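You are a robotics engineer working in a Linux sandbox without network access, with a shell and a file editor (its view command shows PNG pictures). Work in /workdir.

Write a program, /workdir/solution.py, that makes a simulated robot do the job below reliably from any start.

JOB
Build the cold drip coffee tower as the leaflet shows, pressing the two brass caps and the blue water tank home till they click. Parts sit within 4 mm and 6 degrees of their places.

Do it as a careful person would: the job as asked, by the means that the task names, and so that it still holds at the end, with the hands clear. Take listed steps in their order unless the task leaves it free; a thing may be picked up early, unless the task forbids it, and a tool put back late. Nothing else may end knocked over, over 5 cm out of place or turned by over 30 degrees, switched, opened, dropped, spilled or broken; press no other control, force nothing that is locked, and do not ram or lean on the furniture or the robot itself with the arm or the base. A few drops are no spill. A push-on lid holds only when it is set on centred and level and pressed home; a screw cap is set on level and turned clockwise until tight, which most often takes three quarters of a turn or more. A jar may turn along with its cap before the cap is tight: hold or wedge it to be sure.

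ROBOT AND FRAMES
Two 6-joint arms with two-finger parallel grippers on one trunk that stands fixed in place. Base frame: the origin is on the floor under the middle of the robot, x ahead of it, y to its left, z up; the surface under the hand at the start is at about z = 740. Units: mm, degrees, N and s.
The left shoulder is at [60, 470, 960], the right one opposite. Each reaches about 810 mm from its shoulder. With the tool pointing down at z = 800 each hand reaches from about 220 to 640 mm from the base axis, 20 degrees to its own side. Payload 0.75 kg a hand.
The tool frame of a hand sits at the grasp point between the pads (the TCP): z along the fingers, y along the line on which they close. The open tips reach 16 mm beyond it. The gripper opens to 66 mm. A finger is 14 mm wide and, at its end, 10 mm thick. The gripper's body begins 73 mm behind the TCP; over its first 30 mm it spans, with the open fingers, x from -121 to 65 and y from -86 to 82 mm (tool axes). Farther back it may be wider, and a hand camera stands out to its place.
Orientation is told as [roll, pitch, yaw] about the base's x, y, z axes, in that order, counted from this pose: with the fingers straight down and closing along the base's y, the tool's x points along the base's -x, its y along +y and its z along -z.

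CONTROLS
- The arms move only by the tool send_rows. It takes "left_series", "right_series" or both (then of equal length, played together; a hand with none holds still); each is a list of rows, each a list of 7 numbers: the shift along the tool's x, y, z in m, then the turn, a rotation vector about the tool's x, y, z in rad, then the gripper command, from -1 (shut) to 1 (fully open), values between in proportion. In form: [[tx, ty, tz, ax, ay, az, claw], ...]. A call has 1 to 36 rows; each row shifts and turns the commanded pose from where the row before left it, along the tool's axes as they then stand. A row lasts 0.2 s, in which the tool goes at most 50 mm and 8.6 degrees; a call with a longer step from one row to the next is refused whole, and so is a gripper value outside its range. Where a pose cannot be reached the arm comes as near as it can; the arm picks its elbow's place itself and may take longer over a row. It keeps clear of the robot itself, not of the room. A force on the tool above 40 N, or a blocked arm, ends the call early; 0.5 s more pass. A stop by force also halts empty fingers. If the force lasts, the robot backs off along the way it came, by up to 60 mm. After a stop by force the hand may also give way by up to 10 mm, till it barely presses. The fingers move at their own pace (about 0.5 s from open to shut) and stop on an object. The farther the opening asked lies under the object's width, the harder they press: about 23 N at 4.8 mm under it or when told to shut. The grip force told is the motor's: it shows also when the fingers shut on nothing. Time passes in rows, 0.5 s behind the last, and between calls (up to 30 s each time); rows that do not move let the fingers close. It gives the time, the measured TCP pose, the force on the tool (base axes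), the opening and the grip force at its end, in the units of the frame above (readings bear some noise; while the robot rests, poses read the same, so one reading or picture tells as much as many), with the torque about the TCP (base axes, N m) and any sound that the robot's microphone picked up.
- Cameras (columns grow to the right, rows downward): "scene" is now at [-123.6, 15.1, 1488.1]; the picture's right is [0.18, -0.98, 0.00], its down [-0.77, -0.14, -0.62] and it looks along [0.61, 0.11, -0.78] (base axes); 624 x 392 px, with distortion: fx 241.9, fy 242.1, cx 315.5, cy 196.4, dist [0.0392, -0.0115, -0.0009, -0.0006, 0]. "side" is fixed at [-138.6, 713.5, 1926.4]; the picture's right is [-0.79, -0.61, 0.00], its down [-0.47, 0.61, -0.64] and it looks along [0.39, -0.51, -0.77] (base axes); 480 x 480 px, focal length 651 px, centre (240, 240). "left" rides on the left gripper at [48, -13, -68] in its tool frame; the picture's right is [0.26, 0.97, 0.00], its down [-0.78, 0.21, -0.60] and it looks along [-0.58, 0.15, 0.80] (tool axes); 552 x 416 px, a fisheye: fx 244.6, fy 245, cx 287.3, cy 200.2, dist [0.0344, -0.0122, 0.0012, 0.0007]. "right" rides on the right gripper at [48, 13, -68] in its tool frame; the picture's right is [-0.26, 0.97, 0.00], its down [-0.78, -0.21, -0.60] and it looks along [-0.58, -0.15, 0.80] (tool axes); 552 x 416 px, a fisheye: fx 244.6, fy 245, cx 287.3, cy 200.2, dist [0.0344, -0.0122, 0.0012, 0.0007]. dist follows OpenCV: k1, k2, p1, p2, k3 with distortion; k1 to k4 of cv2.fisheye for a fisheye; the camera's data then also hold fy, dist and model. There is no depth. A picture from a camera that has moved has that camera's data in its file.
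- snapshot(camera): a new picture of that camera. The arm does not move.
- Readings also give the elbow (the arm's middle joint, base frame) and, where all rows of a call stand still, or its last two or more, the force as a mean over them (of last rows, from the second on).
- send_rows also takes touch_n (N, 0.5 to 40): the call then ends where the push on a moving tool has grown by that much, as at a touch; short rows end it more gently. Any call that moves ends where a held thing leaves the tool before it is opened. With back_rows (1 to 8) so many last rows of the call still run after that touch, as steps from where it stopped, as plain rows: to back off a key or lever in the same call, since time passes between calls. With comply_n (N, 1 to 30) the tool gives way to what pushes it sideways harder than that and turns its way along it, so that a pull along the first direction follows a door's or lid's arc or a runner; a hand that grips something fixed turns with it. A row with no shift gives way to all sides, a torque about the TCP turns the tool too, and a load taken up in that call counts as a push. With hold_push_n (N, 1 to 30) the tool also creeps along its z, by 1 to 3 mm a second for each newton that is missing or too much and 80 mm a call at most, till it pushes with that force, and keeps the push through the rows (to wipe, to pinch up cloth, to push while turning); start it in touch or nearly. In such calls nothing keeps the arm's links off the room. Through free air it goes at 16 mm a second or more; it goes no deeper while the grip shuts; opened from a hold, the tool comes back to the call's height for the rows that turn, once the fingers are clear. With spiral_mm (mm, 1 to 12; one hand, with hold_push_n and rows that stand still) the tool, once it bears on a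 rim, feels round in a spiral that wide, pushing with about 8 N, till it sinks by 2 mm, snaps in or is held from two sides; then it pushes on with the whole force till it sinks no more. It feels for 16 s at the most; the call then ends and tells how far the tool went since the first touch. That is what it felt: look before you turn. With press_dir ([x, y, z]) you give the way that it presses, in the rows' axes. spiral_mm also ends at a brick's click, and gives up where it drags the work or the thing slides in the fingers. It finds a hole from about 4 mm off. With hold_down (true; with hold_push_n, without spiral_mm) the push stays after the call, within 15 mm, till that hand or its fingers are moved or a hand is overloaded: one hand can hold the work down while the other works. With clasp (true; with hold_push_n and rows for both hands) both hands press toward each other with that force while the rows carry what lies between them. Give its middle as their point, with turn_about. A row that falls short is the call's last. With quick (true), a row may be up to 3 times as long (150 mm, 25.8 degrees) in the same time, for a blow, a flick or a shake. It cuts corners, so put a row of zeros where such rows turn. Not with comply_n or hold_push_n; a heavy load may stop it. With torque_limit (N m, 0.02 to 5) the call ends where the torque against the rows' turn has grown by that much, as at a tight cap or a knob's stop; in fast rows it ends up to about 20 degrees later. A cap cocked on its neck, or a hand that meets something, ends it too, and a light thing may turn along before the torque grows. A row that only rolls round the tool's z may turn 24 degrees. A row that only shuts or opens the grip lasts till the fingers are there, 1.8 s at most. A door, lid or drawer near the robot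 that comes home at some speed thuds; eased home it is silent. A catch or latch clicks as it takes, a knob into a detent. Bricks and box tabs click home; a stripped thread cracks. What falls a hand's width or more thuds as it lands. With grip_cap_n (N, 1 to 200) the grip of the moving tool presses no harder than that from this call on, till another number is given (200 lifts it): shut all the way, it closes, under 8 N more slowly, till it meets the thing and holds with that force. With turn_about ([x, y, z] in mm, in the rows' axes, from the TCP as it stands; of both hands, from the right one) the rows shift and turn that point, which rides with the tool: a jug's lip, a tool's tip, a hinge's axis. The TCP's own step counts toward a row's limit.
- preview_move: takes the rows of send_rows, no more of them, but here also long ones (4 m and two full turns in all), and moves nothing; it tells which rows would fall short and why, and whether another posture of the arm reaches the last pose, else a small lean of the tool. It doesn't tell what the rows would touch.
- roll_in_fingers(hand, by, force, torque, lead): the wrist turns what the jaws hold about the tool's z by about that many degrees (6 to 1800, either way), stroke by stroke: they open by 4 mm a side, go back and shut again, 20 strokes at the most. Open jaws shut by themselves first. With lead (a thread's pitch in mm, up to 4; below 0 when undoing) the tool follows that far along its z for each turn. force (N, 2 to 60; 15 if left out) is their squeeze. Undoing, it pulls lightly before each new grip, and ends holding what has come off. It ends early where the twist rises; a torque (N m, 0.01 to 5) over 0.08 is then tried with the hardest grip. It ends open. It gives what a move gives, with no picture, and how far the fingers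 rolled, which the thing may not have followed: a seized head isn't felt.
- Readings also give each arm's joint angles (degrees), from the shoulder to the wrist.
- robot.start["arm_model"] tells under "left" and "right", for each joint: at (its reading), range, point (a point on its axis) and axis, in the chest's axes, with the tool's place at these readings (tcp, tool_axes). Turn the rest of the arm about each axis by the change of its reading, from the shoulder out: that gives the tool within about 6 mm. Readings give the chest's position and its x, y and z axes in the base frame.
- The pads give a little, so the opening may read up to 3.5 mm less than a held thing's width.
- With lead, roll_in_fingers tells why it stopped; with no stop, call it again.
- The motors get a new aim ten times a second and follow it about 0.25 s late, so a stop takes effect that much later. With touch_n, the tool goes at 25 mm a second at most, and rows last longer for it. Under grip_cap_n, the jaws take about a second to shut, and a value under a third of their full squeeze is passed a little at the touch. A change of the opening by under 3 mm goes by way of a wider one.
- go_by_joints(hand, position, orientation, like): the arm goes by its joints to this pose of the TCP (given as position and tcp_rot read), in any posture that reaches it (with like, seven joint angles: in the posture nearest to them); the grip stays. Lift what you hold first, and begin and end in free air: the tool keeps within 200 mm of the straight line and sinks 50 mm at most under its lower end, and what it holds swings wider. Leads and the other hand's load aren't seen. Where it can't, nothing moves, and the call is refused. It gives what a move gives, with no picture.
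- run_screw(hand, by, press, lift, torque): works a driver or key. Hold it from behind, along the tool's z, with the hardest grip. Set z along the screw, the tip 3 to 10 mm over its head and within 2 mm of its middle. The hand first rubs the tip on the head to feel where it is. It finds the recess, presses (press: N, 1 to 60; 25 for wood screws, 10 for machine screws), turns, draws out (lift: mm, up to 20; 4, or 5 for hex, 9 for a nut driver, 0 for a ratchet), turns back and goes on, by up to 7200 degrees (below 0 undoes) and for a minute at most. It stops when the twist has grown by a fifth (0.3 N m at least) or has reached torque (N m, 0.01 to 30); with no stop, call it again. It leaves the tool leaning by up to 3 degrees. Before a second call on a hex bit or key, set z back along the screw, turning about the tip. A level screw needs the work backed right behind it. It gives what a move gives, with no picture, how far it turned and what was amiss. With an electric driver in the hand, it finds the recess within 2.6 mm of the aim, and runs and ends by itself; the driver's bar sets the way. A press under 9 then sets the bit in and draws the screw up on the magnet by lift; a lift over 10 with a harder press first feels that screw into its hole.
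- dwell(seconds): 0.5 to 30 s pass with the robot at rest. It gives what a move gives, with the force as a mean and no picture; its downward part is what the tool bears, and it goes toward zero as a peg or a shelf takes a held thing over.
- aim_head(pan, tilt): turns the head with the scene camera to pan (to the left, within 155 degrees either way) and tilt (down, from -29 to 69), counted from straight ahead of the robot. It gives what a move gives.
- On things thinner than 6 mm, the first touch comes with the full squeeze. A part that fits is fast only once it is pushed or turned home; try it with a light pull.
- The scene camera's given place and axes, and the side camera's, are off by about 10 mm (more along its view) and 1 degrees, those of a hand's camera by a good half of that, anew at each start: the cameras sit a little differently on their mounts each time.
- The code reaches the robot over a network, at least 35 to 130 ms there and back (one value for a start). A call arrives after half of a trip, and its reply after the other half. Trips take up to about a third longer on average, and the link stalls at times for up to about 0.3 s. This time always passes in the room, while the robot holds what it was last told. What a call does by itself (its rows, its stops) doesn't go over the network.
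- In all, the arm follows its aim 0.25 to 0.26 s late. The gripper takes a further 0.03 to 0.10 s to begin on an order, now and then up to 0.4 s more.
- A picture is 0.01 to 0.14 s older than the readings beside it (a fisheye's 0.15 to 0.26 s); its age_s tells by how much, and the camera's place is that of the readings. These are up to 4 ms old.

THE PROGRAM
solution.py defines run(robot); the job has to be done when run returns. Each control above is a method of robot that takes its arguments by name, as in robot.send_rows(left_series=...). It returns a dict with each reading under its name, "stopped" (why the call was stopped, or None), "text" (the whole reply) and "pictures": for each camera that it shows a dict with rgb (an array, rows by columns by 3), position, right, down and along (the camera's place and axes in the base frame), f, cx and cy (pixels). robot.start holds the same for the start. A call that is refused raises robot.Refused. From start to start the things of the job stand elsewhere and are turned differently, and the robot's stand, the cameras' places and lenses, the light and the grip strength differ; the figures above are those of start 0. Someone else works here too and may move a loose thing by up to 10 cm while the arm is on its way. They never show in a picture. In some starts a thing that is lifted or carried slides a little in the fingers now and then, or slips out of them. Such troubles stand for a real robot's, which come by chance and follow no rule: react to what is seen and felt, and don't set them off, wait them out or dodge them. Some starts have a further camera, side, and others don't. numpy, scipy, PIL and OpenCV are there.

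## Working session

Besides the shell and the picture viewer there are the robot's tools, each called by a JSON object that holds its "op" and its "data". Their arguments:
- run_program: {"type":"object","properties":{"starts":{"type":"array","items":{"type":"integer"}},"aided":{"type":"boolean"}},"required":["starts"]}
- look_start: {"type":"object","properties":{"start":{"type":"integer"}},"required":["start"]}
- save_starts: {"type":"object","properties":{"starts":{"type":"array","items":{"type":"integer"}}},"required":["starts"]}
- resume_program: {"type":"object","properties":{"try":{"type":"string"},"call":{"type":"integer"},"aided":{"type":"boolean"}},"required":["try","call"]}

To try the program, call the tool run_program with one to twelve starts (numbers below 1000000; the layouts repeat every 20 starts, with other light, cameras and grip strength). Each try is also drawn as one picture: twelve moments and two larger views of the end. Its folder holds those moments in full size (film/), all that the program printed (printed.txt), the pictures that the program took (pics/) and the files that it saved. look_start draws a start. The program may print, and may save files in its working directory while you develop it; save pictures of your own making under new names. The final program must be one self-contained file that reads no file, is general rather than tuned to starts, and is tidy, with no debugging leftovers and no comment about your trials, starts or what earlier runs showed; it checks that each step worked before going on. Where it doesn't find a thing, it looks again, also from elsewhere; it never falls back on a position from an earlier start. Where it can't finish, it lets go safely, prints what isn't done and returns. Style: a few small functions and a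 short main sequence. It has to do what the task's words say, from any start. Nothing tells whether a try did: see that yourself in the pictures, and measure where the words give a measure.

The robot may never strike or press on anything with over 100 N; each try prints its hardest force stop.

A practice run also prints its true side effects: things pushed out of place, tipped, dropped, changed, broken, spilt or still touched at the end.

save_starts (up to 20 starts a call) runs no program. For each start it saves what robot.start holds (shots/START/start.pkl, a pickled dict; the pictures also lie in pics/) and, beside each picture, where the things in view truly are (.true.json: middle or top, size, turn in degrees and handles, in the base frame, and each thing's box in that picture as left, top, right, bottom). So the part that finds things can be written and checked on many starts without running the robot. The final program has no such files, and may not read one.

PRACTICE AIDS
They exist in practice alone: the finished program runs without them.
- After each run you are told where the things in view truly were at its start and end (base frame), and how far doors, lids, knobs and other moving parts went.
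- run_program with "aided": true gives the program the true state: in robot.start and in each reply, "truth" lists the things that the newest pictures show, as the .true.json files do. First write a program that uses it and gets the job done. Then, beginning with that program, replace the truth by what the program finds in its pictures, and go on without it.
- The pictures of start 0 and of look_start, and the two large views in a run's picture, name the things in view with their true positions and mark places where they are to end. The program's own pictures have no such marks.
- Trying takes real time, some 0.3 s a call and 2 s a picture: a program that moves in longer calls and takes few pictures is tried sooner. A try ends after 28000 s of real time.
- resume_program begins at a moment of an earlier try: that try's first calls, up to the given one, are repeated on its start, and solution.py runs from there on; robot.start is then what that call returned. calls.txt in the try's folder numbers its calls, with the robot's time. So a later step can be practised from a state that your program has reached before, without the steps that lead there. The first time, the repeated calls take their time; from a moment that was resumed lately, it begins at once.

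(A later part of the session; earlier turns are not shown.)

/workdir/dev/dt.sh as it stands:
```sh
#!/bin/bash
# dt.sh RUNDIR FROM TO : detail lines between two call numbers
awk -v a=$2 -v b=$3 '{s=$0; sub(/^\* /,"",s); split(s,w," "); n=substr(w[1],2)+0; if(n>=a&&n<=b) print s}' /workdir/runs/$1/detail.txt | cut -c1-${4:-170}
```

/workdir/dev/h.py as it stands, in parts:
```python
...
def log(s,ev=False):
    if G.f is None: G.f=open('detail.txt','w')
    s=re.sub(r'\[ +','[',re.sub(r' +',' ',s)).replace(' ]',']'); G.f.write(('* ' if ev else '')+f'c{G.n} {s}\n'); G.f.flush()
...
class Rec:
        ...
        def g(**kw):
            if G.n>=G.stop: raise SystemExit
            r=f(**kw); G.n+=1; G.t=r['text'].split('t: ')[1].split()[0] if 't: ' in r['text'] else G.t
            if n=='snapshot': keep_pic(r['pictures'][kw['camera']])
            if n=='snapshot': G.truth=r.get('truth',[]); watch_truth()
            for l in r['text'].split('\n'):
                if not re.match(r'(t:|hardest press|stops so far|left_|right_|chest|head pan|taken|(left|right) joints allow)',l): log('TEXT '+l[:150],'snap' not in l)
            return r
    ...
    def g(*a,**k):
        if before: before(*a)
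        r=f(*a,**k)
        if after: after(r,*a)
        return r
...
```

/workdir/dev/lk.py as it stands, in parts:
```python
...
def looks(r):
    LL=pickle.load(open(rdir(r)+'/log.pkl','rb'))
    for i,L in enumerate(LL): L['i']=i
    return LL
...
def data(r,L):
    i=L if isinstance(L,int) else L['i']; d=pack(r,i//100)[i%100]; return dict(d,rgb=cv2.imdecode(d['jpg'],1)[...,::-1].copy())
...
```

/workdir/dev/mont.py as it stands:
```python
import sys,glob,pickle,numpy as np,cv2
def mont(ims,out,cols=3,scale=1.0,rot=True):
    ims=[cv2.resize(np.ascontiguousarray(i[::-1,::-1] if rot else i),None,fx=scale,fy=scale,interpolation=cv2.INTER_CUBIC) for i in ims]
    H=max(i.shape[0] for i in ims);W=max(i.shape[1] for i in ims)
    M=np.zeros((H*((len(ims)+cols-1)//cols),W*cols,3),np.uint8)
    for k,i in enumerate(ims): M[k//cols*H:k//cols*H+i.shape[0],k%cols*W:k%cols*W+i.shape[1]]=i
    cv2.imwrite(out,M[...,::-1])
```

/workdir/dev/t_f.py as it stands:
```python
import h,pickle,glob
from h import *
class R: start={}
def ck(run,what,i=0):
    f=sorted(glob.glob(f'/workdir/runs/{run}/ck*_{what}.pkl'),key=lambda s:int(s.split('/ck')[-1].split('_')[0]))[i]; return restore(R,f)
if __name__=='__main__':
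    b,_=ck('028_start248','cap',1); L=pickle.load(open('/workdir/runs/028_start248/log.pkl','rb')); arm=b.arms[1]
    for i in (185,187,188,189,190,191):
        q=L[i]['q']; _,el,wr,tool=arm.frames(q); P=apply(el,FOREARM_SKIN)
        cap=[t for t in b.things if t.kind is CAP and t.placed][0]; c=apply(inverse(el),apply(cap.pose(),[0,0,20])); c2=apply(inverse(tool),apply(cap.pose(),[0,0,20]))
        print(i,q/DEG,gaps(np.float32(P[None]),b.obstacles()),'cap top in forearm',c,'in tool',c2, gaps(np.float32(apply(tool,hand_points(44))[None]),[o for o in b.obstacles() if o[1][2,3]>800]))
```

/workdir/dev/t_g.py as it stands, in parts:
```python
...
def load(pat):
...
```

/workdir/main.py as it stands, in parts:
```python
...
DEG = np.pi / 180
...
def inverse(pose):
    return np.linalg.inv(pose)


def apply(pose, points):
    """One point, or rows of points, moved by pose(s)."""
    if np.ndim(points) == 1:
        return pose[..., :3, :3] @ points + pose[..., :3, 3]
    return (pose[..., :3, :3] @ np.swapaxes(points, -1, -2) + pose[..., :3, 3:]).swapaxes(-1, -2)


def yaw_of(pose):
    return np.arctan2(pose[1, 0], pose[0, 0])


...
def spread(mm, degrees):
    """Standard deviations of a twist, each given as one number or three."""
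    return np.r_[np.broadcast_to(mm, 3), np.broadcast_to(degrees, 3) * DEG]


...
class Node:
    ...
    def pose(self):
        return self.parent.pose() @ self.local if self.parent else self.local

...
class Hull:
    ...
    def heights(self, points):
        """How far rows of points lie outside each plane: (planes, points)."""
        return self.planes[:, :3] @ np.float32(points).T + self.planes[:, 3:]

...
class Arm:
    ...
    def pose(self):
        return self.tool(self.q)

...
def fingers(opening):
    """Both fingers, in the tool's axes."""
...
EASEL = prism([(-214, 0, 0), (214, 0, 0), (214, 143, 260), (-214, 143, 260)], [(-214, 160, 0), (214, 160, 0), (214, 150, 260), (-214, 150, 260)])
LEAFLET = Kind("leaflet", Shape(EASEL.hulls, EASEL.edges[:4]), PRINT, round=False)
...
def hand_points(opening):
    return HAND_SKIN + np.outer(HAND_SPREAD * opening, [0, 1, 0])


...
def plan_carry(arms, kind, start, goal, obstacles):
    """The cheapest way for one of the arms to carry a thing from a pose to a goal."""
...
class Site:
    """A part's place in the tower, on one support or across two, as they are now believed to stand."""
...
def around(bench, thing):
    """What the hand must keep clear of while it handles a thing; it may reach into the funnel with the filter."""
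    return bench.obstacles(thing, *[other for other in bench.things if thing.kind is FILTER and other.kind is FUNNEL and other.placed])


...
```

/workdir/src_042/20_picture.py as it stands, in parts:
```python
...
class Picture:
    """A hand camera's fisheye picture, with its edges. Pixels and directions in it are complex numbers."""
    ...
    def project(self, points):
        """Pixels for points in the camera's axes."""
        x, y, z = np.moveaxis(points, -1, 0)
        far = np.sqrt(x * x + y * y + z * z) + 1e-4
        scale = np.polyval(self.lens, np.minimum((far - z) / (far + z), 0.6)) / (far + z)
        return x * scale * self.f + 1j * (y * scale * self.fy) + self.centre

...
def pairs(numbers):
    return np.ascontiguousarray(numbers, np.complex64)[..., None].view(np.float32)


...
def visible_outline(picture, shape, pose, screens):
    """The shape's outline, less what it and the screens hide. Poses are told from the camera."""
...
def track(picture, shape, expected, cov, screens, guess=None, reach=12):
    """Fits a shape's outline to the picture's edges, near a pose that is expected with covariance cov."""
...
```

```bash
cd /workdir/dev; ./dt.sh 046_start335 612 690 190
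```

```text
c613 L241 come_over l j0.1/0.0 lid 0.80/330 d0.5/0.0 e[-1.4 1.1 -0.1] lean 0.0/0 foot 0 rel [20.6 -0.7 11.7] [-0.3 0.3 0.4] op 39.9 F[-9. -0. 4.]
c615 L242 come_over l j0.1/0.0 lid 0.81/327 d0.2/0.0 e[-1.3 0.9 -0.1] lean 0.0/0 foot 0 rel [19.9 1.3 13.3] [0. 0.2 0.2] op 39.9 F[-3. 1. 2.]
c617 L243 come_over l j0.0/0.0 lid 0.82/323 d0.3/0.0 e[-1.4 1.1 -0.1] lean 0.0/0 foot 0 rel [20.8 0.3 13.8] [0. 0.2 0.2] op 39.9 F[-3. 0. 1.]
c620 L244 grip l j0.0/0.0 lid 0.77/361 d0.1/0.0 e[-1.3 1.2 -0.1] lean 0.0/0 foot 0 rel [3.8 -0.2 2.3] [0.1 -0.1 -0.2] op 39.9 F[-11. -1. 5.]
c623 L245 come_over l j0.1/0.0 lid 0.81/327 d0.2/0.0 e[-1.4 1. -0.] lean 0.0/0 foot 0 rel [20.9 0.5 14.1] [0. 0.4 0.3] op 39.9 F[-7. -1. 0.]
c625 L246 come_over l j0.0/0.0 lid 0.82/328 d0.4/0.0 e[-1.1 1.1 -0.1] lean 0.0/0 foot 0 rel [21.1 1.7 12.] [-0.3 0.4 0.3] op 39.9 F[-5. -0. 0.]
c627 L247 come_over l j0.1/0.0 lid 0.80/321 d0.3/0.0 e[-1.1 0.8 -0.] lean 0.0/0 foot 0 rel [21.7 0.7 14.4] [-0.1 0.3 0.1] op 39.9 F[-7. -0. 0.]
c629 L248 grip l j0.2/0.0 lid 0.76/350 d0.2/0.0 e[-1.1 1. -0.] lean 0.0/0 foot 0 rel [4.3 -1.7 5.4] [0.3 -0.6 -0.3] op 39.9 F[-12. -1. 4.]
c632 L249 come_over l j0.1/0.0 lid 0.80/324 d0.4/0.0 e[-1.5 1.1 -0.] lean 0.1/0 foot 0 rel [21.7 -0.7 14.5] [-0.1 0.2 0.2] op 39.9 F[-8. -1. 1.]
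c634 L250 grip l j0.3/0.0 lid 0.76/346 d0.1/0.0 e[-1.4 1.2 -0.] lean 0.1/0 foot 0 rel [3.4 -1.1 5.7] [0.1 -0.6 -0.3] op 39.9 F[-10. -1. 4.]
c636 PRINT lid: the hand did not come down on it
c638 take lid left cost 7.1 at [452.6 425.2 740.] lean 0 hand tilt 56/56
c640 L251 come_over l j0.0/0.0 lid 0.83/308 d0.2/0.0 e[-1.5 1.3 -0.] lean 0.1/0 foot 0 rel [26.5 -1.3 19.9] [0.2 -0.5 -0.3] op 39.9 F[-11. -1. 4.]
c642 L252 come_over l j0.1/0.0 lid 0.84/314 d0.5/0.0 e[-1.1 1.6 -0.] lean 0.1/0 foot 0 rel [25.5 -0.3 17.2] [0.2 -0.4 -0.1] op 39.9 F[-8. -2. 3.]
c644 L253 come_over l j0.0/0.0 lid 0.81/314 d0.4/0.0 e[-1.5 1.4 -0.] lean 0.1/0 foot 0 rel [24.3 0.3 18.1] [0.2 -0.1 -0.] op 39.9 F[-11. -2. 4.]
c646 L254 come_over l j0.0/0.0 lid 0.82/314 d0.1/0.0 e[-1.4 1.2 -0.] lean 0.1/0 foot 0 rel [23.4 0.7 16.8] [0. -0. -0.1] op 39.9 F[-11. -1. 4.]
c648 L255 grip l j0.4/0.0 lid 0.75/355 d0.1/0.0 e[-1.5 1.3 -0.] lean 0.1/0 foot 0 rel [1.2 0.4 1.4] [0. 0.1 -0.1] op 39.9 F[-11. -1. 6.]
c651 L256 take l j0.0/0.0 lid 0.76/315 d1.1/0.4 e[-1.5 0.3 0.5] lean 1.6/1 foot 18 rel [-0.2 0. 0.8] [0.1 0.3 -0.2] op 16.6 F[12. 2. -6.]
c655 L257 change_view l j0.6/0.3 lid 0.67/330 d0.9/0.5 e[4.5 0.7 -0.4] lean 0.8/1 foot 316 off [-0.7 -3.4 36.6] mis 3.4 op 16.6 F[6. -7. 4.]
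c656 L258 change_view r j1.4/0.1 lid 0.67/197 d0.7/0.0 e[4.2 1. 0.] lean 0.8/1 foot 316 off [0.2 -2.9 37.] mis 2.9
c660 L259 line_up l j0.4/0.1 lid 0.68/321 d0.4/0.5 e[4.4 1.4 0.2] lean 0.5/2 foot 286 off [-3.2 -0.9 7.2] mis 3.4 op 16.6 F[4. -7. -0.]
c661 L260 line_up r j0.2/0.0 lid 0.69/165 d0.2/0.3 e[4.5 1.4 0.4] lean 0.6/2 foot 286 off [-3.3 -0.9 7.4] mis 3.4
c665 L261 line_up l j0.6/0.1 lid 0.67/325 d0.4/0.3 e[4. 0.6 -0.5] lean 0.3/2 foot 287 off [-4. -0.1 8.5] mis 4.0 op 16.6 F[12. -18. 3.]
c666 L262 line_up r j0.2/0.0 lid 0.67/166 d0.3/0.1 e[3.9 1.8 -0.3] lean 0.4/2 foot 288 off [-3.9 -0.1 8.7] mis 3.9
c670 L263 line_up l j0.3/0.1 lid 0.67/322 d0.3/0.4 e[3.5 1.1 0.2] lean 0.5/3 foot 291 off [-1.7 -0.5 13.2] mis 1.8 op 16.6 F[13. -18. 4.]
c671 L264 line_up r j0.1/0.0 lid 0.67/167 d0.2/0.3 e[3.5 1.2 0.4] lean 0.8/3 foot 291 off [-1.8 -0.5 13.4] mis 1.8
c675 L265 line_up l j0.3/0.1 lid 0.69/323 d0.2/0.2 e[3.6 1.1 0.1] lean 0.4/2 foot 293 off [-0.9 -0.8 14.1] mis 1.2 op 16.6 F[14. -20. 4.]
c676 L266 line_up r j0.2/0.0 lid 0.69/166 d0.0/0.1 e[3.6 1.2 0.1] lean 0.5/2 foot 293 off [-0.9 -0.8 14.1] mis 1.2
c678 L267 enter l j0.3/0.0 lid 0.70/310 d0.4/0.1 e[4.5 0.7 0.] lean 0.9/2 foot 281 off [-1. 0.3 3.] mis 1.1 op 16.6 F[12. -19. 4.]
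c680 L268 seat l j0.1/0.0 lid 0.70/312 d0.5/0.4 e[4.3 1.5 0.5] lean 1.6/2 foot 279 off [-0.1 1.2 0.5] mis 1.8 op 16.6 F[11. -19. 4.]
c684 L269 check l j0.6/0.1 lid 0.59/278 d1.6/0.5 e[5.7 -0.7 -3.3] lean 2.2/8 foot 279 off [-3. -2.4 0.7] mis 5.1 op 39.4 F[-9. 14. -6.]
c685 L270 check r j0.3/0.0 lid 0.56/191 d2.0/0.4 e[4.5 0.5 -2.] lean 2.6/8 foot 279 off [-1.5 -1.7 2.] mis 3.9
c685 leave left [2. -0.5 0. -4.2 0.6 0.6], right [0.2 0.2 -0.4 0. -1.6 -1.7]
c687 END looks 271 t1213.6 wall 1190 cpu 78 mem 476
```

```bash
cd /workdir/dev; export OPENBLAS_NUM_THREADS=1; grep "find" ../runs/046_start334/detail.txt | head -10 | cut -c1-100; cat lk.py | head -50; python3 lk.py 046_start334 55 56 60 157 159 166 cols=3
```

```text
c6 find base 0.65 [414.1 -27.1 760.9] tilt 0 views 1
c25 find base 0.58 [422.7 -36.6 760.9] tilt 0 views 1
c41 find leaflet 0.58 [727.9 -328.3 870.] tilt 0 views 16
c41 find dark shelf 0.63 [486.3 -362.2 758.5] tilt 0 views 16
c41 find pale shelf 0.71 [578. -353.4 758.5] tilt 0 views 16
c41 find rails 0.40 [528.6 -358.8 747.] tilt 0 views 16
c41 find stand 0.70 [391.6 -345.5 751.2] tilt 0 views 16
c41 find dark post 0.63 [558. 274.5 811.5] tilt 0 views 16
c41 find dark post 0.62 [557.8 332.6 811.5] tilt 0 views 16
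c41 find pale post 0.62 [560.1 215.4 802.] tilt 0 views 16
"logged looks of a run"
import sys,pickle,json,glob; sys.path[:0]=['/workdir/dev','/workdir']
import main
from main import *
from mont import mont
np.set_printoptions(precision=1,suppress=True,linewidth=200)
KINDS={k.name:k for k in [BASE]+PARTS}
def rdir(r): return sorted(glob.glob(f'/workdir/runs/{r}*'))[-1]
def looks(r):
    LL=pickle.load(open(rdir(r)+'/log.pkl','rb'))
    for i,L in enumerate(LL): L['i']=i
    return LL
@lru_cache(6)
def pack(r,k): return pickle.load(open(f'{rdir(r)}/shots{k}.pkl','rb'))
def data(r,L):
    i=L if isinstance(L,int) else L['i']; d=pack(r,i//100)[i%100]; return dict(d,rgb=cv2.imdecode(d['jpg'],1)[...,::-1].copy())
def draw(r,L,scale=1,only=None,gam=.8,crop=None,marks=True):
    d=data(r,L); pic=Picture(d); back=inverse(L['cam']); im=cv2.resize((255*(d['rgb']/255)**gam).astype(np.uint8),None,fx=scale,fy=scale,interpolation=cv2.INTER_CUBIC)
    for i,(k,p,s,held,placed,lost) in enumerate(L['things']):
        if not marks or lost or (only is not None and k not in only and i!=L['focus']) or norm((back@p)[:3,3])>500: continue
        sc=[(fingers(L['opening']),back@L['hand'])]+[(KINDS[t[0]].shape,back@t[1]) for j,t in enumerate(L['things']) if j!=i and not t[5] and not KINDS[t[0]].clear]
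        P,_=visible_outline(pic,KINDS[k].shape,back@p,sc)
        for u,v in pairs(pic.project(apply(back@p,P)))[::2]: cv2.circle(im,(int(round((u+.5)*scale-.5)),int(round((v+.5)*scale-.5))),0 if scale<2 else 1,(0,255,0) if i==L['focus'] else (255,0,0),-1)
    if crop:
        k,p=L['things'][L['focus']][:2]; c=(pairs(pic.project(apply(back@p,[KINDS[k].middle])))[0]*scale).astype(int); w=int(crop*scale)
        im=np.pad(im,((w,w),(w,w),(0,0)))[max(c[1],0):max(c[1],0)+2*w,max(c[0],0):max(c[0],0)+2*w]
    return im
if __name__=='__main__':
    r=sys.argv[1]; LL=looks(r); o=dict(a.split('=') for a in sys.argv[2:] if '=' in a); ids=[int(a) for a in sys.argv[2:] if '=' not in a]
    mont([draw(r,LL[i],float(o.get('s',1)),crop=int(o.get('c',0)),marks=int(o.get('m',1))) for i in ids],'/workdir/v/a.png',int(o.get('cols',3)))
```

View /workdir/v/a.png

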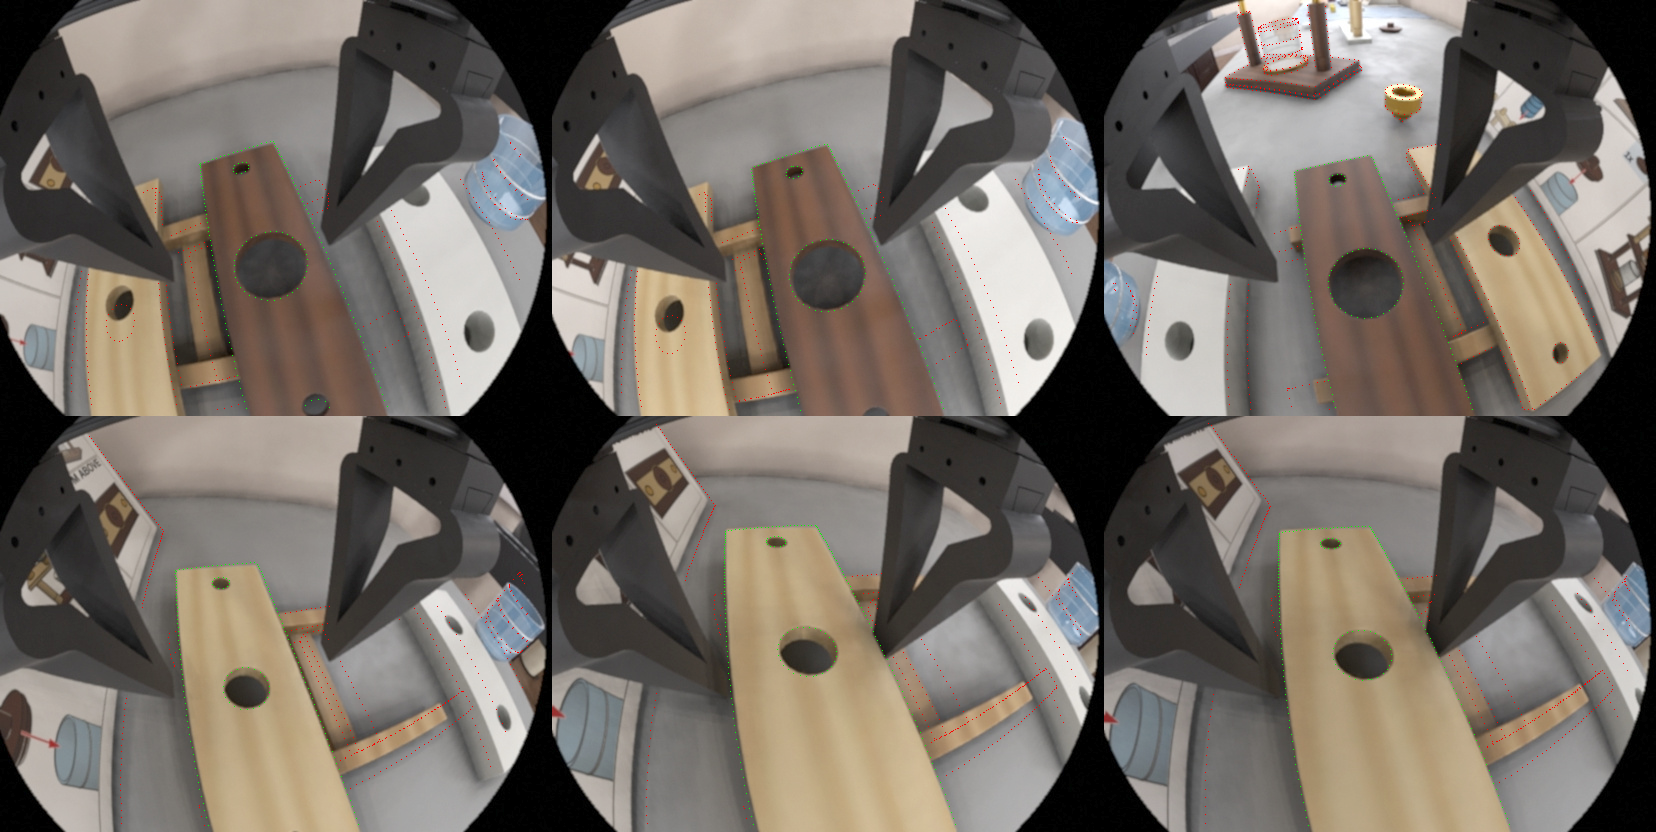

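```bash
cd /workdir/dev; export OPENBLAS_NUM_THREADS=1; cat > t_u3.py <<'E'
from t_f import *
L=pickle.load(open('/workdir/runs/046_start334/log.pkl','rb'))
b,_=ck('046_start334','darkshelf'); th=[t for t in b.things if t.kind is DARK_SHELF][0]; c=plan_carry(b.arms,DARK_SHELF,th.pose(),Site(b,*STEPS[3]),around(b,th))
rails=[t for t in b.things if t.kind is RAILS][0].pose(); print(rails[:3,3],yaw_of(rails)/DEG)
tips=np.array([[2,33,16],[2,-33,16]]); print('plan',apply(th.pose()@c.grip,tips), apply(inverse(rails)@th.pose()@c.grip,tips))
for i in(56,61,159,166):
    l=L[i]; P=l['things'][l['focus']][1]; print(i,apply(l['hand'],tips).ravel(),'in shelf',apply(inverse(P)@l['hand'],tips).ravel(),'rails',apply(inverse(rails)@l['hand'],tips).ravel(),l['q']/DEG)
print([a.offset/DEG for a in b.arms])
E
python3 t_u3.py; grep "^c[0-9]* leave" ../runs/046_start334/detail.txt; ./dt.sh 046_start334 20 42 150 | grep -v find
```

```text
[ 528.6 -358.8  740. ] -81.59479956006167
plan [[ 523.  -360.6  752.4]
 [ 458.  -367.3  743.2]] [[  1.   -5.8  12.4]
 [ -1.9 -71.1   3.2]]
56 [ 526.4 -369.1  794.6  461.3 -374.6  785.2] in shelf [  0.   34.6  43.    0.  -30.8  34.1] rails [  9.9  -3.7  54.6   5.8 -68.9  45.2] [ 12.6  26.8 104.4  -1.   41.   98.2]
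61 [ 463.3 -364.   755.5  529.  -357.2  755.8] in shelf [ -0.6 -32.1   1.7  -0.8  33.9   1.9] rails [ -4.4 -65.3  15.5  -1.5   0.6  15.8] [ 14.   35.7  96.4   0.7  47.8 -81.9]
159 [ 613.5 -353.7  748.7  548.4 -360.6  757.8] in shelf [  0.6 -31.4  -4.8   0.7  34.    4.5] rails [ 7.4 84.7  8.7  4.7 19.4 17.8] [11.4 57.  53.7  1.  78.4 95.5]
166 [ 616.  -355.6  749.1  550.9 -362.7  757.6] in shelf [ -0.7 -32.2  -4.2  -0.8  33.2   4.8] rails [ 9.6 86.9  9.1  7.1 21.5 17.6] [11.2 56.6 54.4  0.9 77.5 95. ]
[array([-0.1, -0.5,  0.1,  1.5, -1.2, -1.1]), array([-0.4, -1.3,  1.4,  0.3, -2.2,  2.6])]
c548 leave left [0.1 -0.4 0.2 1.4 -1.3 -1.], right [0.1 -0.1 0.5 0.2 -2.4 3.2]
c20 L7 tour l j0.0/0.0 
c22 L8 tour l j0.0/0.0 
c25 L9 tour r j0.0/0.0 
c27 L10 tour r j0.7/0.3 base:0.91
c29 L11 tour r j2.8/0.4 base:0.92
c31 L12 tour r j13.4/1.1 base:0.88
c33 L13 tour r j1.0/0.4 base:0.92
c35 L14 tour r j3.2/0.2 base:0.77
c37 L15 tour r j1.8/0.4 base:0.83
c39 L16 tour r j0.0/0.0 
c41 L17 tour r j0.0/0.0 
c41 == beaker t70.4 cpu24
c41 take beaker left cost 0.0 at [432.9 135.5 740.] lean 0 hand tilt 17/17
```

```bash
cd /workdir/dev; export OPENBLAS_NUM_THREADS=1; cat > t_u3.py <<'E'
from t_f import *
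L=pickle.load(open('/workdir/runs/046_start334/log.pkl','rb')); b,_=ck('046_start334','paleshelf'); arm=b.arms[1]
leaf=[t for t in b.things if t.kind is LEAFLET][0].pose(); print(leaf[:3,3],yaw_of(leaf)/DEG)
for i,l in enumerate(L):
    if l['fn']=='grip' and i>150:
        P=l['things'][l['focus']][1]; W=apply(l['hand'],hand_points(66)); g=EASEL.hulls[0].heights(apply(inverse(leaf),W)).max(0); k=g.argmin()
        print(i,l['force'],(l['command']-l['read'])/DEG,apply(inverse(P)@l['hand'],np.array([[2,33,16],[2,-33,16]])).ravel(),'easel',g.min().round(1),hand_points(66)[k],[t['centre'] for t in l['truth'] if 'pale tower shelf' in t['name']])
E
python3 t_u3.py;  python3 lk.py 046_start334 159 166 s=2 m=0 cols=2
```

```text
[ 647.9 -327.   740. ] -90.88370646023604
159 [-4.6 -2.5 10.5] [ 0.2  0.   0.1  0.1 -0.8 -0.1] [  0.6 -31.4  -4.8   0.7  34.    4.5] easel 13.9 [-25.  86. -73.] [[570.0, -358.0, 758.0]]
162 [-17.1  -2.3  10.4] [-0.3  0.  -0.   0.  -0.9 -0.2] [  1.  -33.3  -4.3   1.2  32.1   4.9] easel 12.1 [-25.  86. -73.] [[570.0, -358.0, 758.0]]
166 [-6.5 -1.8 10.7] [-0.2  0.3 -0.1  0.1 -0.7  0.3] [ -0.7 -32.2  -4.2  -0.8  33.2   4.8] easel 12.6 [-25.  86. -73.] [[570.0, -358.0, 758.0]]
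168 [-5.3 -0.4 10.6] [-0.1  0.5 -0.4 -0.1 -0.4 -0. ] [ -0.9 -32.2  -4.3  -0.8  33.2   4.6] easel 12.7 [-25.  86. -73.] [[570.0, -358.0, 758.0]]
172 [-10.1  -1.6  12.6] [-0.1  0.2  0.2 -0.3 -0.9 -0. ] [ -0.6 -32.5  -4.3  -0.6  32.9   4.7] easel 12.0 [-25.  86. -73.] [[570.0, -358.0, 758.0]]
174 [-20.4  -4.6  12.4] [ 0.1  0.2 -0.2  0.  -0.9 -0.1] [ -1.  -33.2  -4.5  -0.7  32.2   4.5] easel 11.4 [-25.  86. -73.] [[570.0, -358.0, 758.0]]
178 [-0.2  0.1  9.3] [-0.2  0.2  0.  -0.2 -0.5  0.3] [  0.4  33.4   3.6   0.4 -32.   -5.2] easel 19.3 [ 25. -86. -73.] [[570.0, -358.0, 758.0]]
184 [ 0.9  0.9 10.1] [-0.2 -0.3  0.9 -0.1 -1.1  0.4] [  0.4  33.2   3.9   0.4 -32.1  -5.1] easel 20.6 [ 25. -86. -73.] [[568.0, -359.0, 758.0]]
187 [ 5.2 -0.1 13.1] [ 0.3  0.2  0.  -0.1 -0.3 -0.2] [ -0.8  33.6   3.6  -1.  -31.8  -5.2] easel 21.8 [ 25. -86. -73.] [[567.0, -359.0, 758.0]]
190 [-6.6 -0.5  7. ] [-0.2  0.   0.2 -0.2 -0.7 -0.4] [  1.2 -31.8  -5.4   1.2  33.5   3.8] easel 19.0 [-25.  86. -73.] [[566.0, -359.0, 758.0]]
193 [ 4.5  0.1 11.9] [ 0.2 -0.2  0.5 -0.2 -0.8  0.4] [ -0.2 -33.2  -5.2  -0.1  32.2   3.8] easel 17.8 [-25.  86. -73.] [[566.0, -359.0, 758.0]]
196 [-1.9 -0.7 11.9] [ 0.2 -0.   0.5 -0.4 -0.7  0.4] [  0.7 -33.7  -5.2   0.7  31.7   3.8] easel 17.3 [-25.  86. -73.] [[566.0, -359.0, 758.0]]
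198 [-8.4 -2.6 11. ] [ 0.2  0.2  0.1 -0.3 -0.8  0.6] [  0.2 -32.1  -5.3  -0.   33.3   3.9] easel 18.1 [-25.  86. -73.] [[566.0, -359.0, 758.0]]
204 [-14.3  -3.2   9. ] [ 0.2  0.5 -0.9 -0.3  0.1  0.5] [ -0.1 -32.   -5.3  -0.1  33.4   3.5] easel 18.6 [-25.  86. -73.] [[566.0, -359.0, 758.0]]
206 [-16.4  -3.9  12.4] [ 0.2  0.2  0.2 -0.4 -1.   0.6] [  0.6 -31.7  -5.5   0.4  33.6   3.9] easel 17.8 [-25.  86. -73.] [[566.0, -359.0, 758.0]]
210 [-0.4 -1.2 10.3] [ 0.1  0.1  0.2 -0.3 -0.6  0.7] [  1.9  33.4   3.4   2.1 -32.   -5.5] easel 23.8 [ 25. -86. -73.] [[566.0, -359.0, 758.0]]
215 [-8.9 -2.2 10.6] [ 0.3  0.3 -0.3 -0.3 -0.1  0.2] [ -0.4  33.9   3.1   0.2 -31.5  -5.5] easel 25.1 [ 25. -86. -73.] [[565.0, -359.0, 758.0]]
218 [ 1.6 -1.1 10.4] [ 0.2  0.1  0.1 -0.1 -0.4  0.3] [  0.7  33.1   3.5   1.  -32.3  -5.4] easel 25.3 [ 25. -86. -73.] [[564.0, -360.0, 758.0]]
221 [0.3 0.9 7.7] [-0.1 -0.1  0.3 -0.1 -0.6  0.3] [  0.6 -32.5  -5.9   0.4  32.8   3.2] easel 21.6 [-25.  86. -73.] [[564.0, -360.0, 758.0]]
223 [-19.8  -4.3  10.4] [-0.   0.1 -0.2 -0.2 -1.   0.2] [ -1.1 -32.3  -5.8  -1.   33.    3.5] easel 20.9 [-25.  86. -73.] [[564.0, -360.0, 758.0]]
226 [-5.3 -1.  10.5] [-0.   0.2  0.  -0.1 -0.6  0.1] [ -0.7 -32.8  -5.5  -0.6  32.6   3.5] easel 21.0 [-25.  86. -73.] [[564.0, -360.0, 758.0]]
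```

View /workdir/v/a.png

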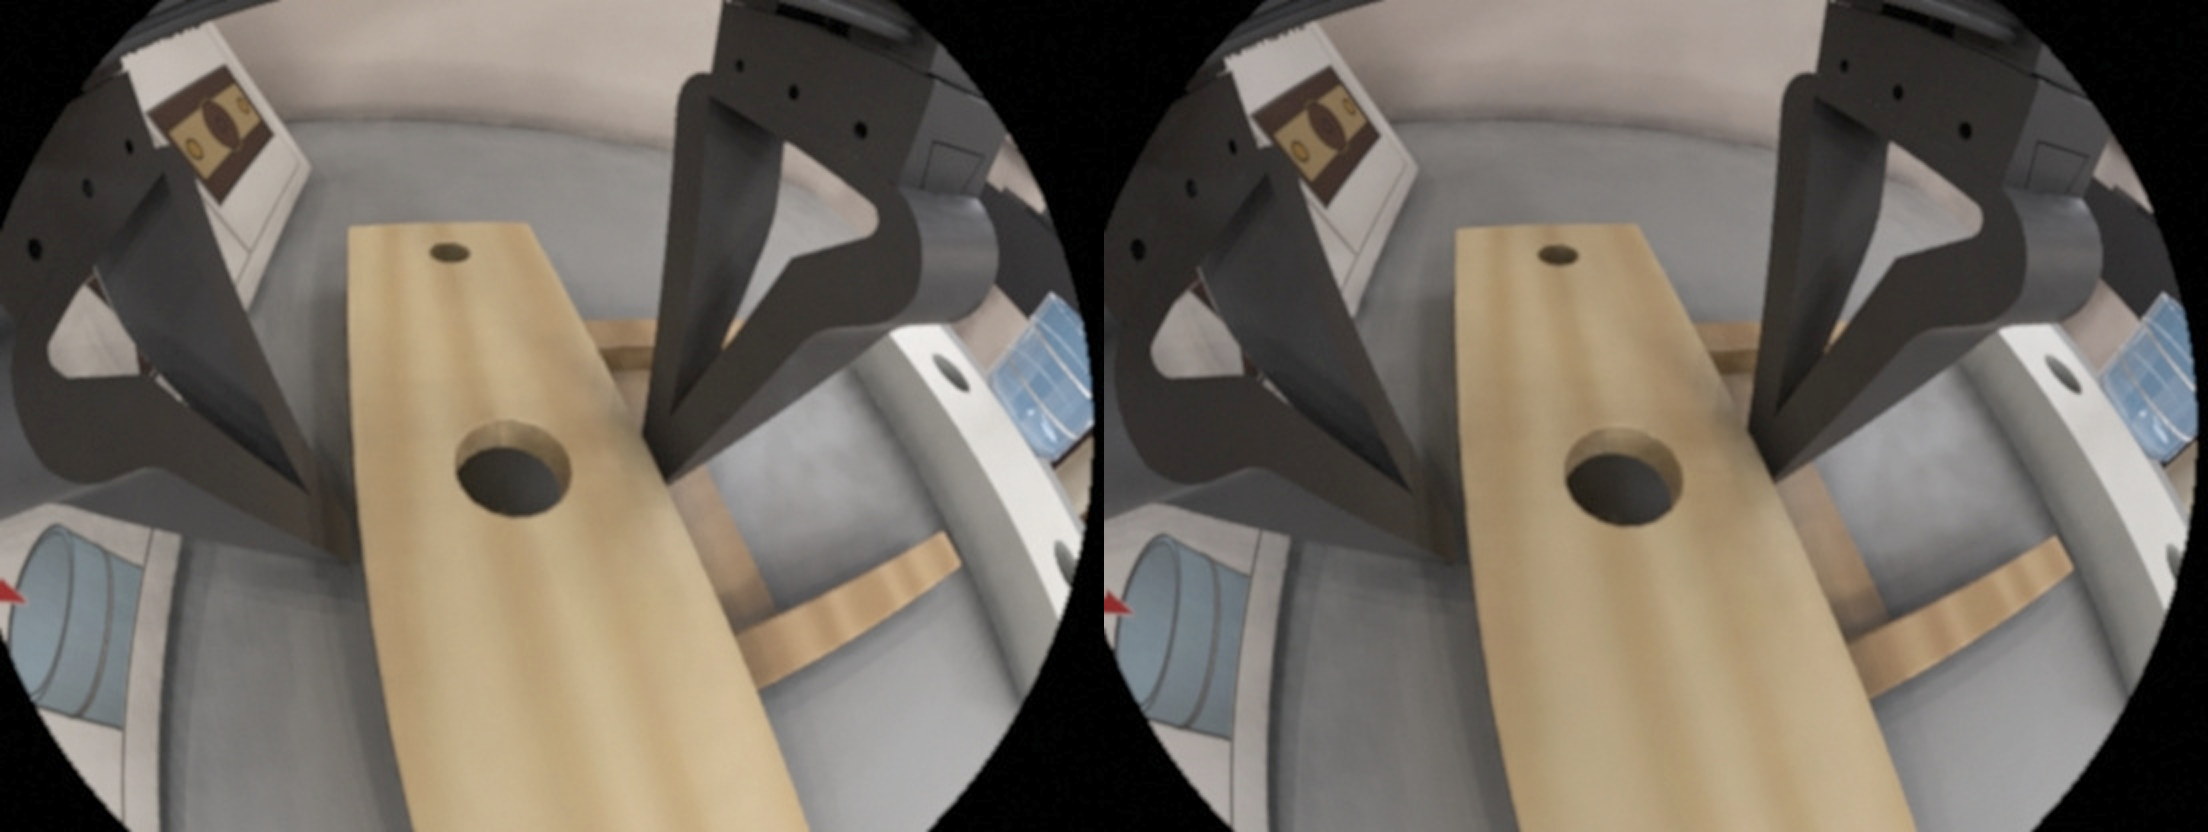

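```bash
cd /workdir/dev; export OPENBLAS_NUM_THREADS=1; cat ../src/20_picture.py | sed -n 60,175p; cat > t_u4.py <<'E'
from lk import *
def fing(r,L):
    d=data(r,L); pic=Picture(d); loc=inverse(L['cam'])@L['hand']; fit=track(pic,fingers(L['opening']),loc,np.diag(spread(4,.7)**2),[],None,20)
    return d,pic,loc,fit
if __name__=='__main__':
  r=sys.argv[1]; LL=looks(r); ims=[]
  for i in map(int,sys.argv[2:]):
    d,pic,loc,fit=fing(r,LL[i]); print(i,inverse(loc)[:3,3],inverse(fit.pose)[:3,3],round(fit.support,2),fit.count)
    im=cv2.resize((255*(d['rgb']/255)**.6).astype(np.uint8),None,fx=2,fy=2,interpolation=cv2.INTER_CUBIC)
    for p,c in((loc,(255,0,0)),(fit.pose,(0,255,0))):
        P,_=visible_outline(pic,fingers(LL[i]['opening']),p,[])
        for u,v in pairs(pic.project(apply(p,P)))[::2]: cv2.circle(im,(int(round(2*u+.5)),int(round(2*v+.5))),1,c,-1)
    ims.append(im[250:700,150:900])
  mont(ims,'/workdir/v/a.png',2)
E
python3 t_u4.py 046_start334 9 12 159 166
```

```text
        return offsets[best[1]] + np.clip(between, -1, 1) / 4, peaks[best] ** 2 / (peaks[best] ** 2 + 0.015 ** 2)


def pairs(numbers):
    return np.ascontiguousarray(numbers, np.complex64)[..., None].view(np.float32)


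def pick(image, pixels, how=cv2.INTER_NEAREST):
    values = cv2.remap(image, pairs(np.atleast_2d(pixels)), None, how, borderMode=cv2.BORDER_REPLICATE)
    return values.reshape(pixels.shape + image.shape[2:])


def hidden(points, eye, shape, grow):
    """Which points the shape hides from eye, all in its own axes."""
    rays, to, covered = points - eye, shape.balls[:, :3] - eye, np.zeros(len(points), bool)
    near = (to ** 2).sum(1) - np.maximum(rays @ to.T, 0) ** 2 / (rays ** 2).sum(1, keepdims=True) < (shape.balls[:, 3] + 3) ** 2
    for k in np.flatnonzero(near.any(0)):
        covered[near[:, k]] |= shape.hulls[k].hides(points[near[:, k]], eye, grow)
    return covered


def visible_outline(picture, shape, pose, screens):
    """The shape's outline, less what it and the screens hide. Poses are told from the camera."""
    eye = inverse(pose)[:3, 3]
    points, ways = shape.outline(eye, 3 * norm(shape.balls[:, :3] - eye, axis=1).mean() / picture.f)
    keep = picture.shows(picture.project(apply(pose, points))) & ~hidden(points, eye, shape, -0.2)
    for screen, place in screens if keep.any() else ():
        back = inverse(place)
        keep[keep] = ~hidden(apply(back @ pose, points[keep]), back[:3, 3], screen, 1.0)
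    return points[keep], ways[keep]


def pixel_slopes(picture, pose, points):
    """How the points' pixels move with each of the six twists of the pose."""
    moved = picture.project(apply(pose @ SMALL_TWISTS, points))
    return (moved[:6] - moved[6]).T / 1e-4


@dataclass
class Fit:
    """A shape's pose as fitted in a picture, how much of its outline bears it out, and what that tells."""
    pose: np.ndarray = None
    support: float = 0.0
    count: int = 0
    information: np.ndarray = None
    pull: np.ndarray = None

    @property
    def good(self):
        return self.support > 0.35 and self.count > 20

    @property
    def evidence(self):
        return (self.support - 0.2) * self.count


def roughly_align(picture, shape, pose, cov, screens, reach):
    """Tries many poses within cov, up to some pixels away. Returns the one best borne out by edges, and its outline."""
    while True:
        outline = visible_outline(picture, shape, pose, screens)
        if len(outline[0]) < 12:
            return pose, outline
        some = RANDOM.permutation(len(outline[0]))[:160]
        points, ways = outline[0][some], outline[1][some]
        pixels, normals = picture.lines(apply(pose, points), ways @ pose[:3, :3].T)
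        slopes = pixel_slopes(picture, pose, points)
        leash = (slopes.conj().T @ slopes).real / len(points) / reach ** 2
        near = cov @ inverse(np.eye(6) + leash @ cov)
        sizes, axes = np.linalg.eigh((near + near.T) / 2)
        root = axes * np.sqrt(np.maximum(sizes, 0))
        swings = np.sqrt(np.maximum(np.linalg.eigvalsh(root.T @ leash @ root), 0)) * reach
        if swings.max() < 0.6:
            return pose, outline
        blur = int(np.clip(round(swings.max() / 4), 0, 4))
        draws = np.float32(RANDOM.normal(size=(int(min(np.prod(1 + 2.5 * swings / (1 + blur)) * 8, 5000)), 6))) * 1.3
        draws[0] = 0
        scores = picture.support(np.complex64(pixels) + draws @ np.complex64(slopes @ root).T, np.complex64(normals), blur).mean(1)
        best = np.argmax(scores * np.exp(-0.01 * (draws ** 2).sum(1)))
        pose, reach = pose @ twist(root @ draws[best]), min(reach, swings.max()) / 2.5


def outline_bias(pose, points):
    """Covariance of the error that blur and an inexact shape leave in a fitted pose, however many points are used."""
    middle = points.mean(0)
    ray, size = middle - inverse(pose)[:3, 3], norm(points - middle, axis=1).mean()
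    blur = 0.1 + 0.001 * norm(ray)
    root = np.c_[adjoint(shift(*middle)) * spread(blur, 3 * blur / size / DEG), np.r_[ray * 2 * blur / size, 0, 0, 0]]
    return root @ root.T


def track(picture, shape, expected, cov, screens, guess=None, reach=12):
    """Fits a shape's outline to the picture's edges, near a pose that is expected with covariance cov."""
    pose, (points, ways) = roughly_align(picture, shape, expected if guess is None else guess, cov, screens, reach)
    if len(points) < 12:
        return Fit(pose)
    for band in (3, 2.5, 2, 1.5):
        pixels, normals = picture.lines(apply(pose, points), ways @ pose[:3, :3].T)
        offsets, clarity = picture.nearest_edges(pixels, normals, band)
        slopes = (pixel_slopes(picture, pose, points) * normals.conj()[:, None]).real
        step = untwist(inverse(expected) @ pose)
        offsets = offsets + slopes @ step
        variance = 0.4 ** 2 + (0.25 * picture.f / norm(apply(pose, points), axis=1)) ** 2
        for _ in range(4):
            weights = clarity / (1 + ((offsets - slopes @ step) / (0.4 * band)) ** 2)
            trust = weights / variance / (1 + weights.sum() / 30)
            information, pull = slopes.T @ (trust[:, None] * slopes), slopes.T @ (trust * offsets)
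            step = cov @ np.linalg.solve(np.eye(6) + information @ cov, pull)
        pose = expected @ twist(step)
    pixels, normals = picture.lines(apply(pose, points), ways @ pose[:3, :3].T)
    discount = inverse(np.eye(6) + information @ outline_bias(pose, points))
    return Fit(pose, picture.support(pixels, normals).mean(), len(points), discount @ information, discount @ pull)


9 [ 44.5  10.4 -62. ] [ 44.3  11.1 -61.3] 0.71 228
12 [ 44.9  10.  -62.7] [ 48.6   6.6 -73.3] 0.84 206
159 [ 46.7   7.8 -66.9] [ 48.6   6.3 -73.6] 0.71 210
166 [ 46.8   7.8 -66.9] [ 48.6   6.1 -73.8] 0.67 210
```

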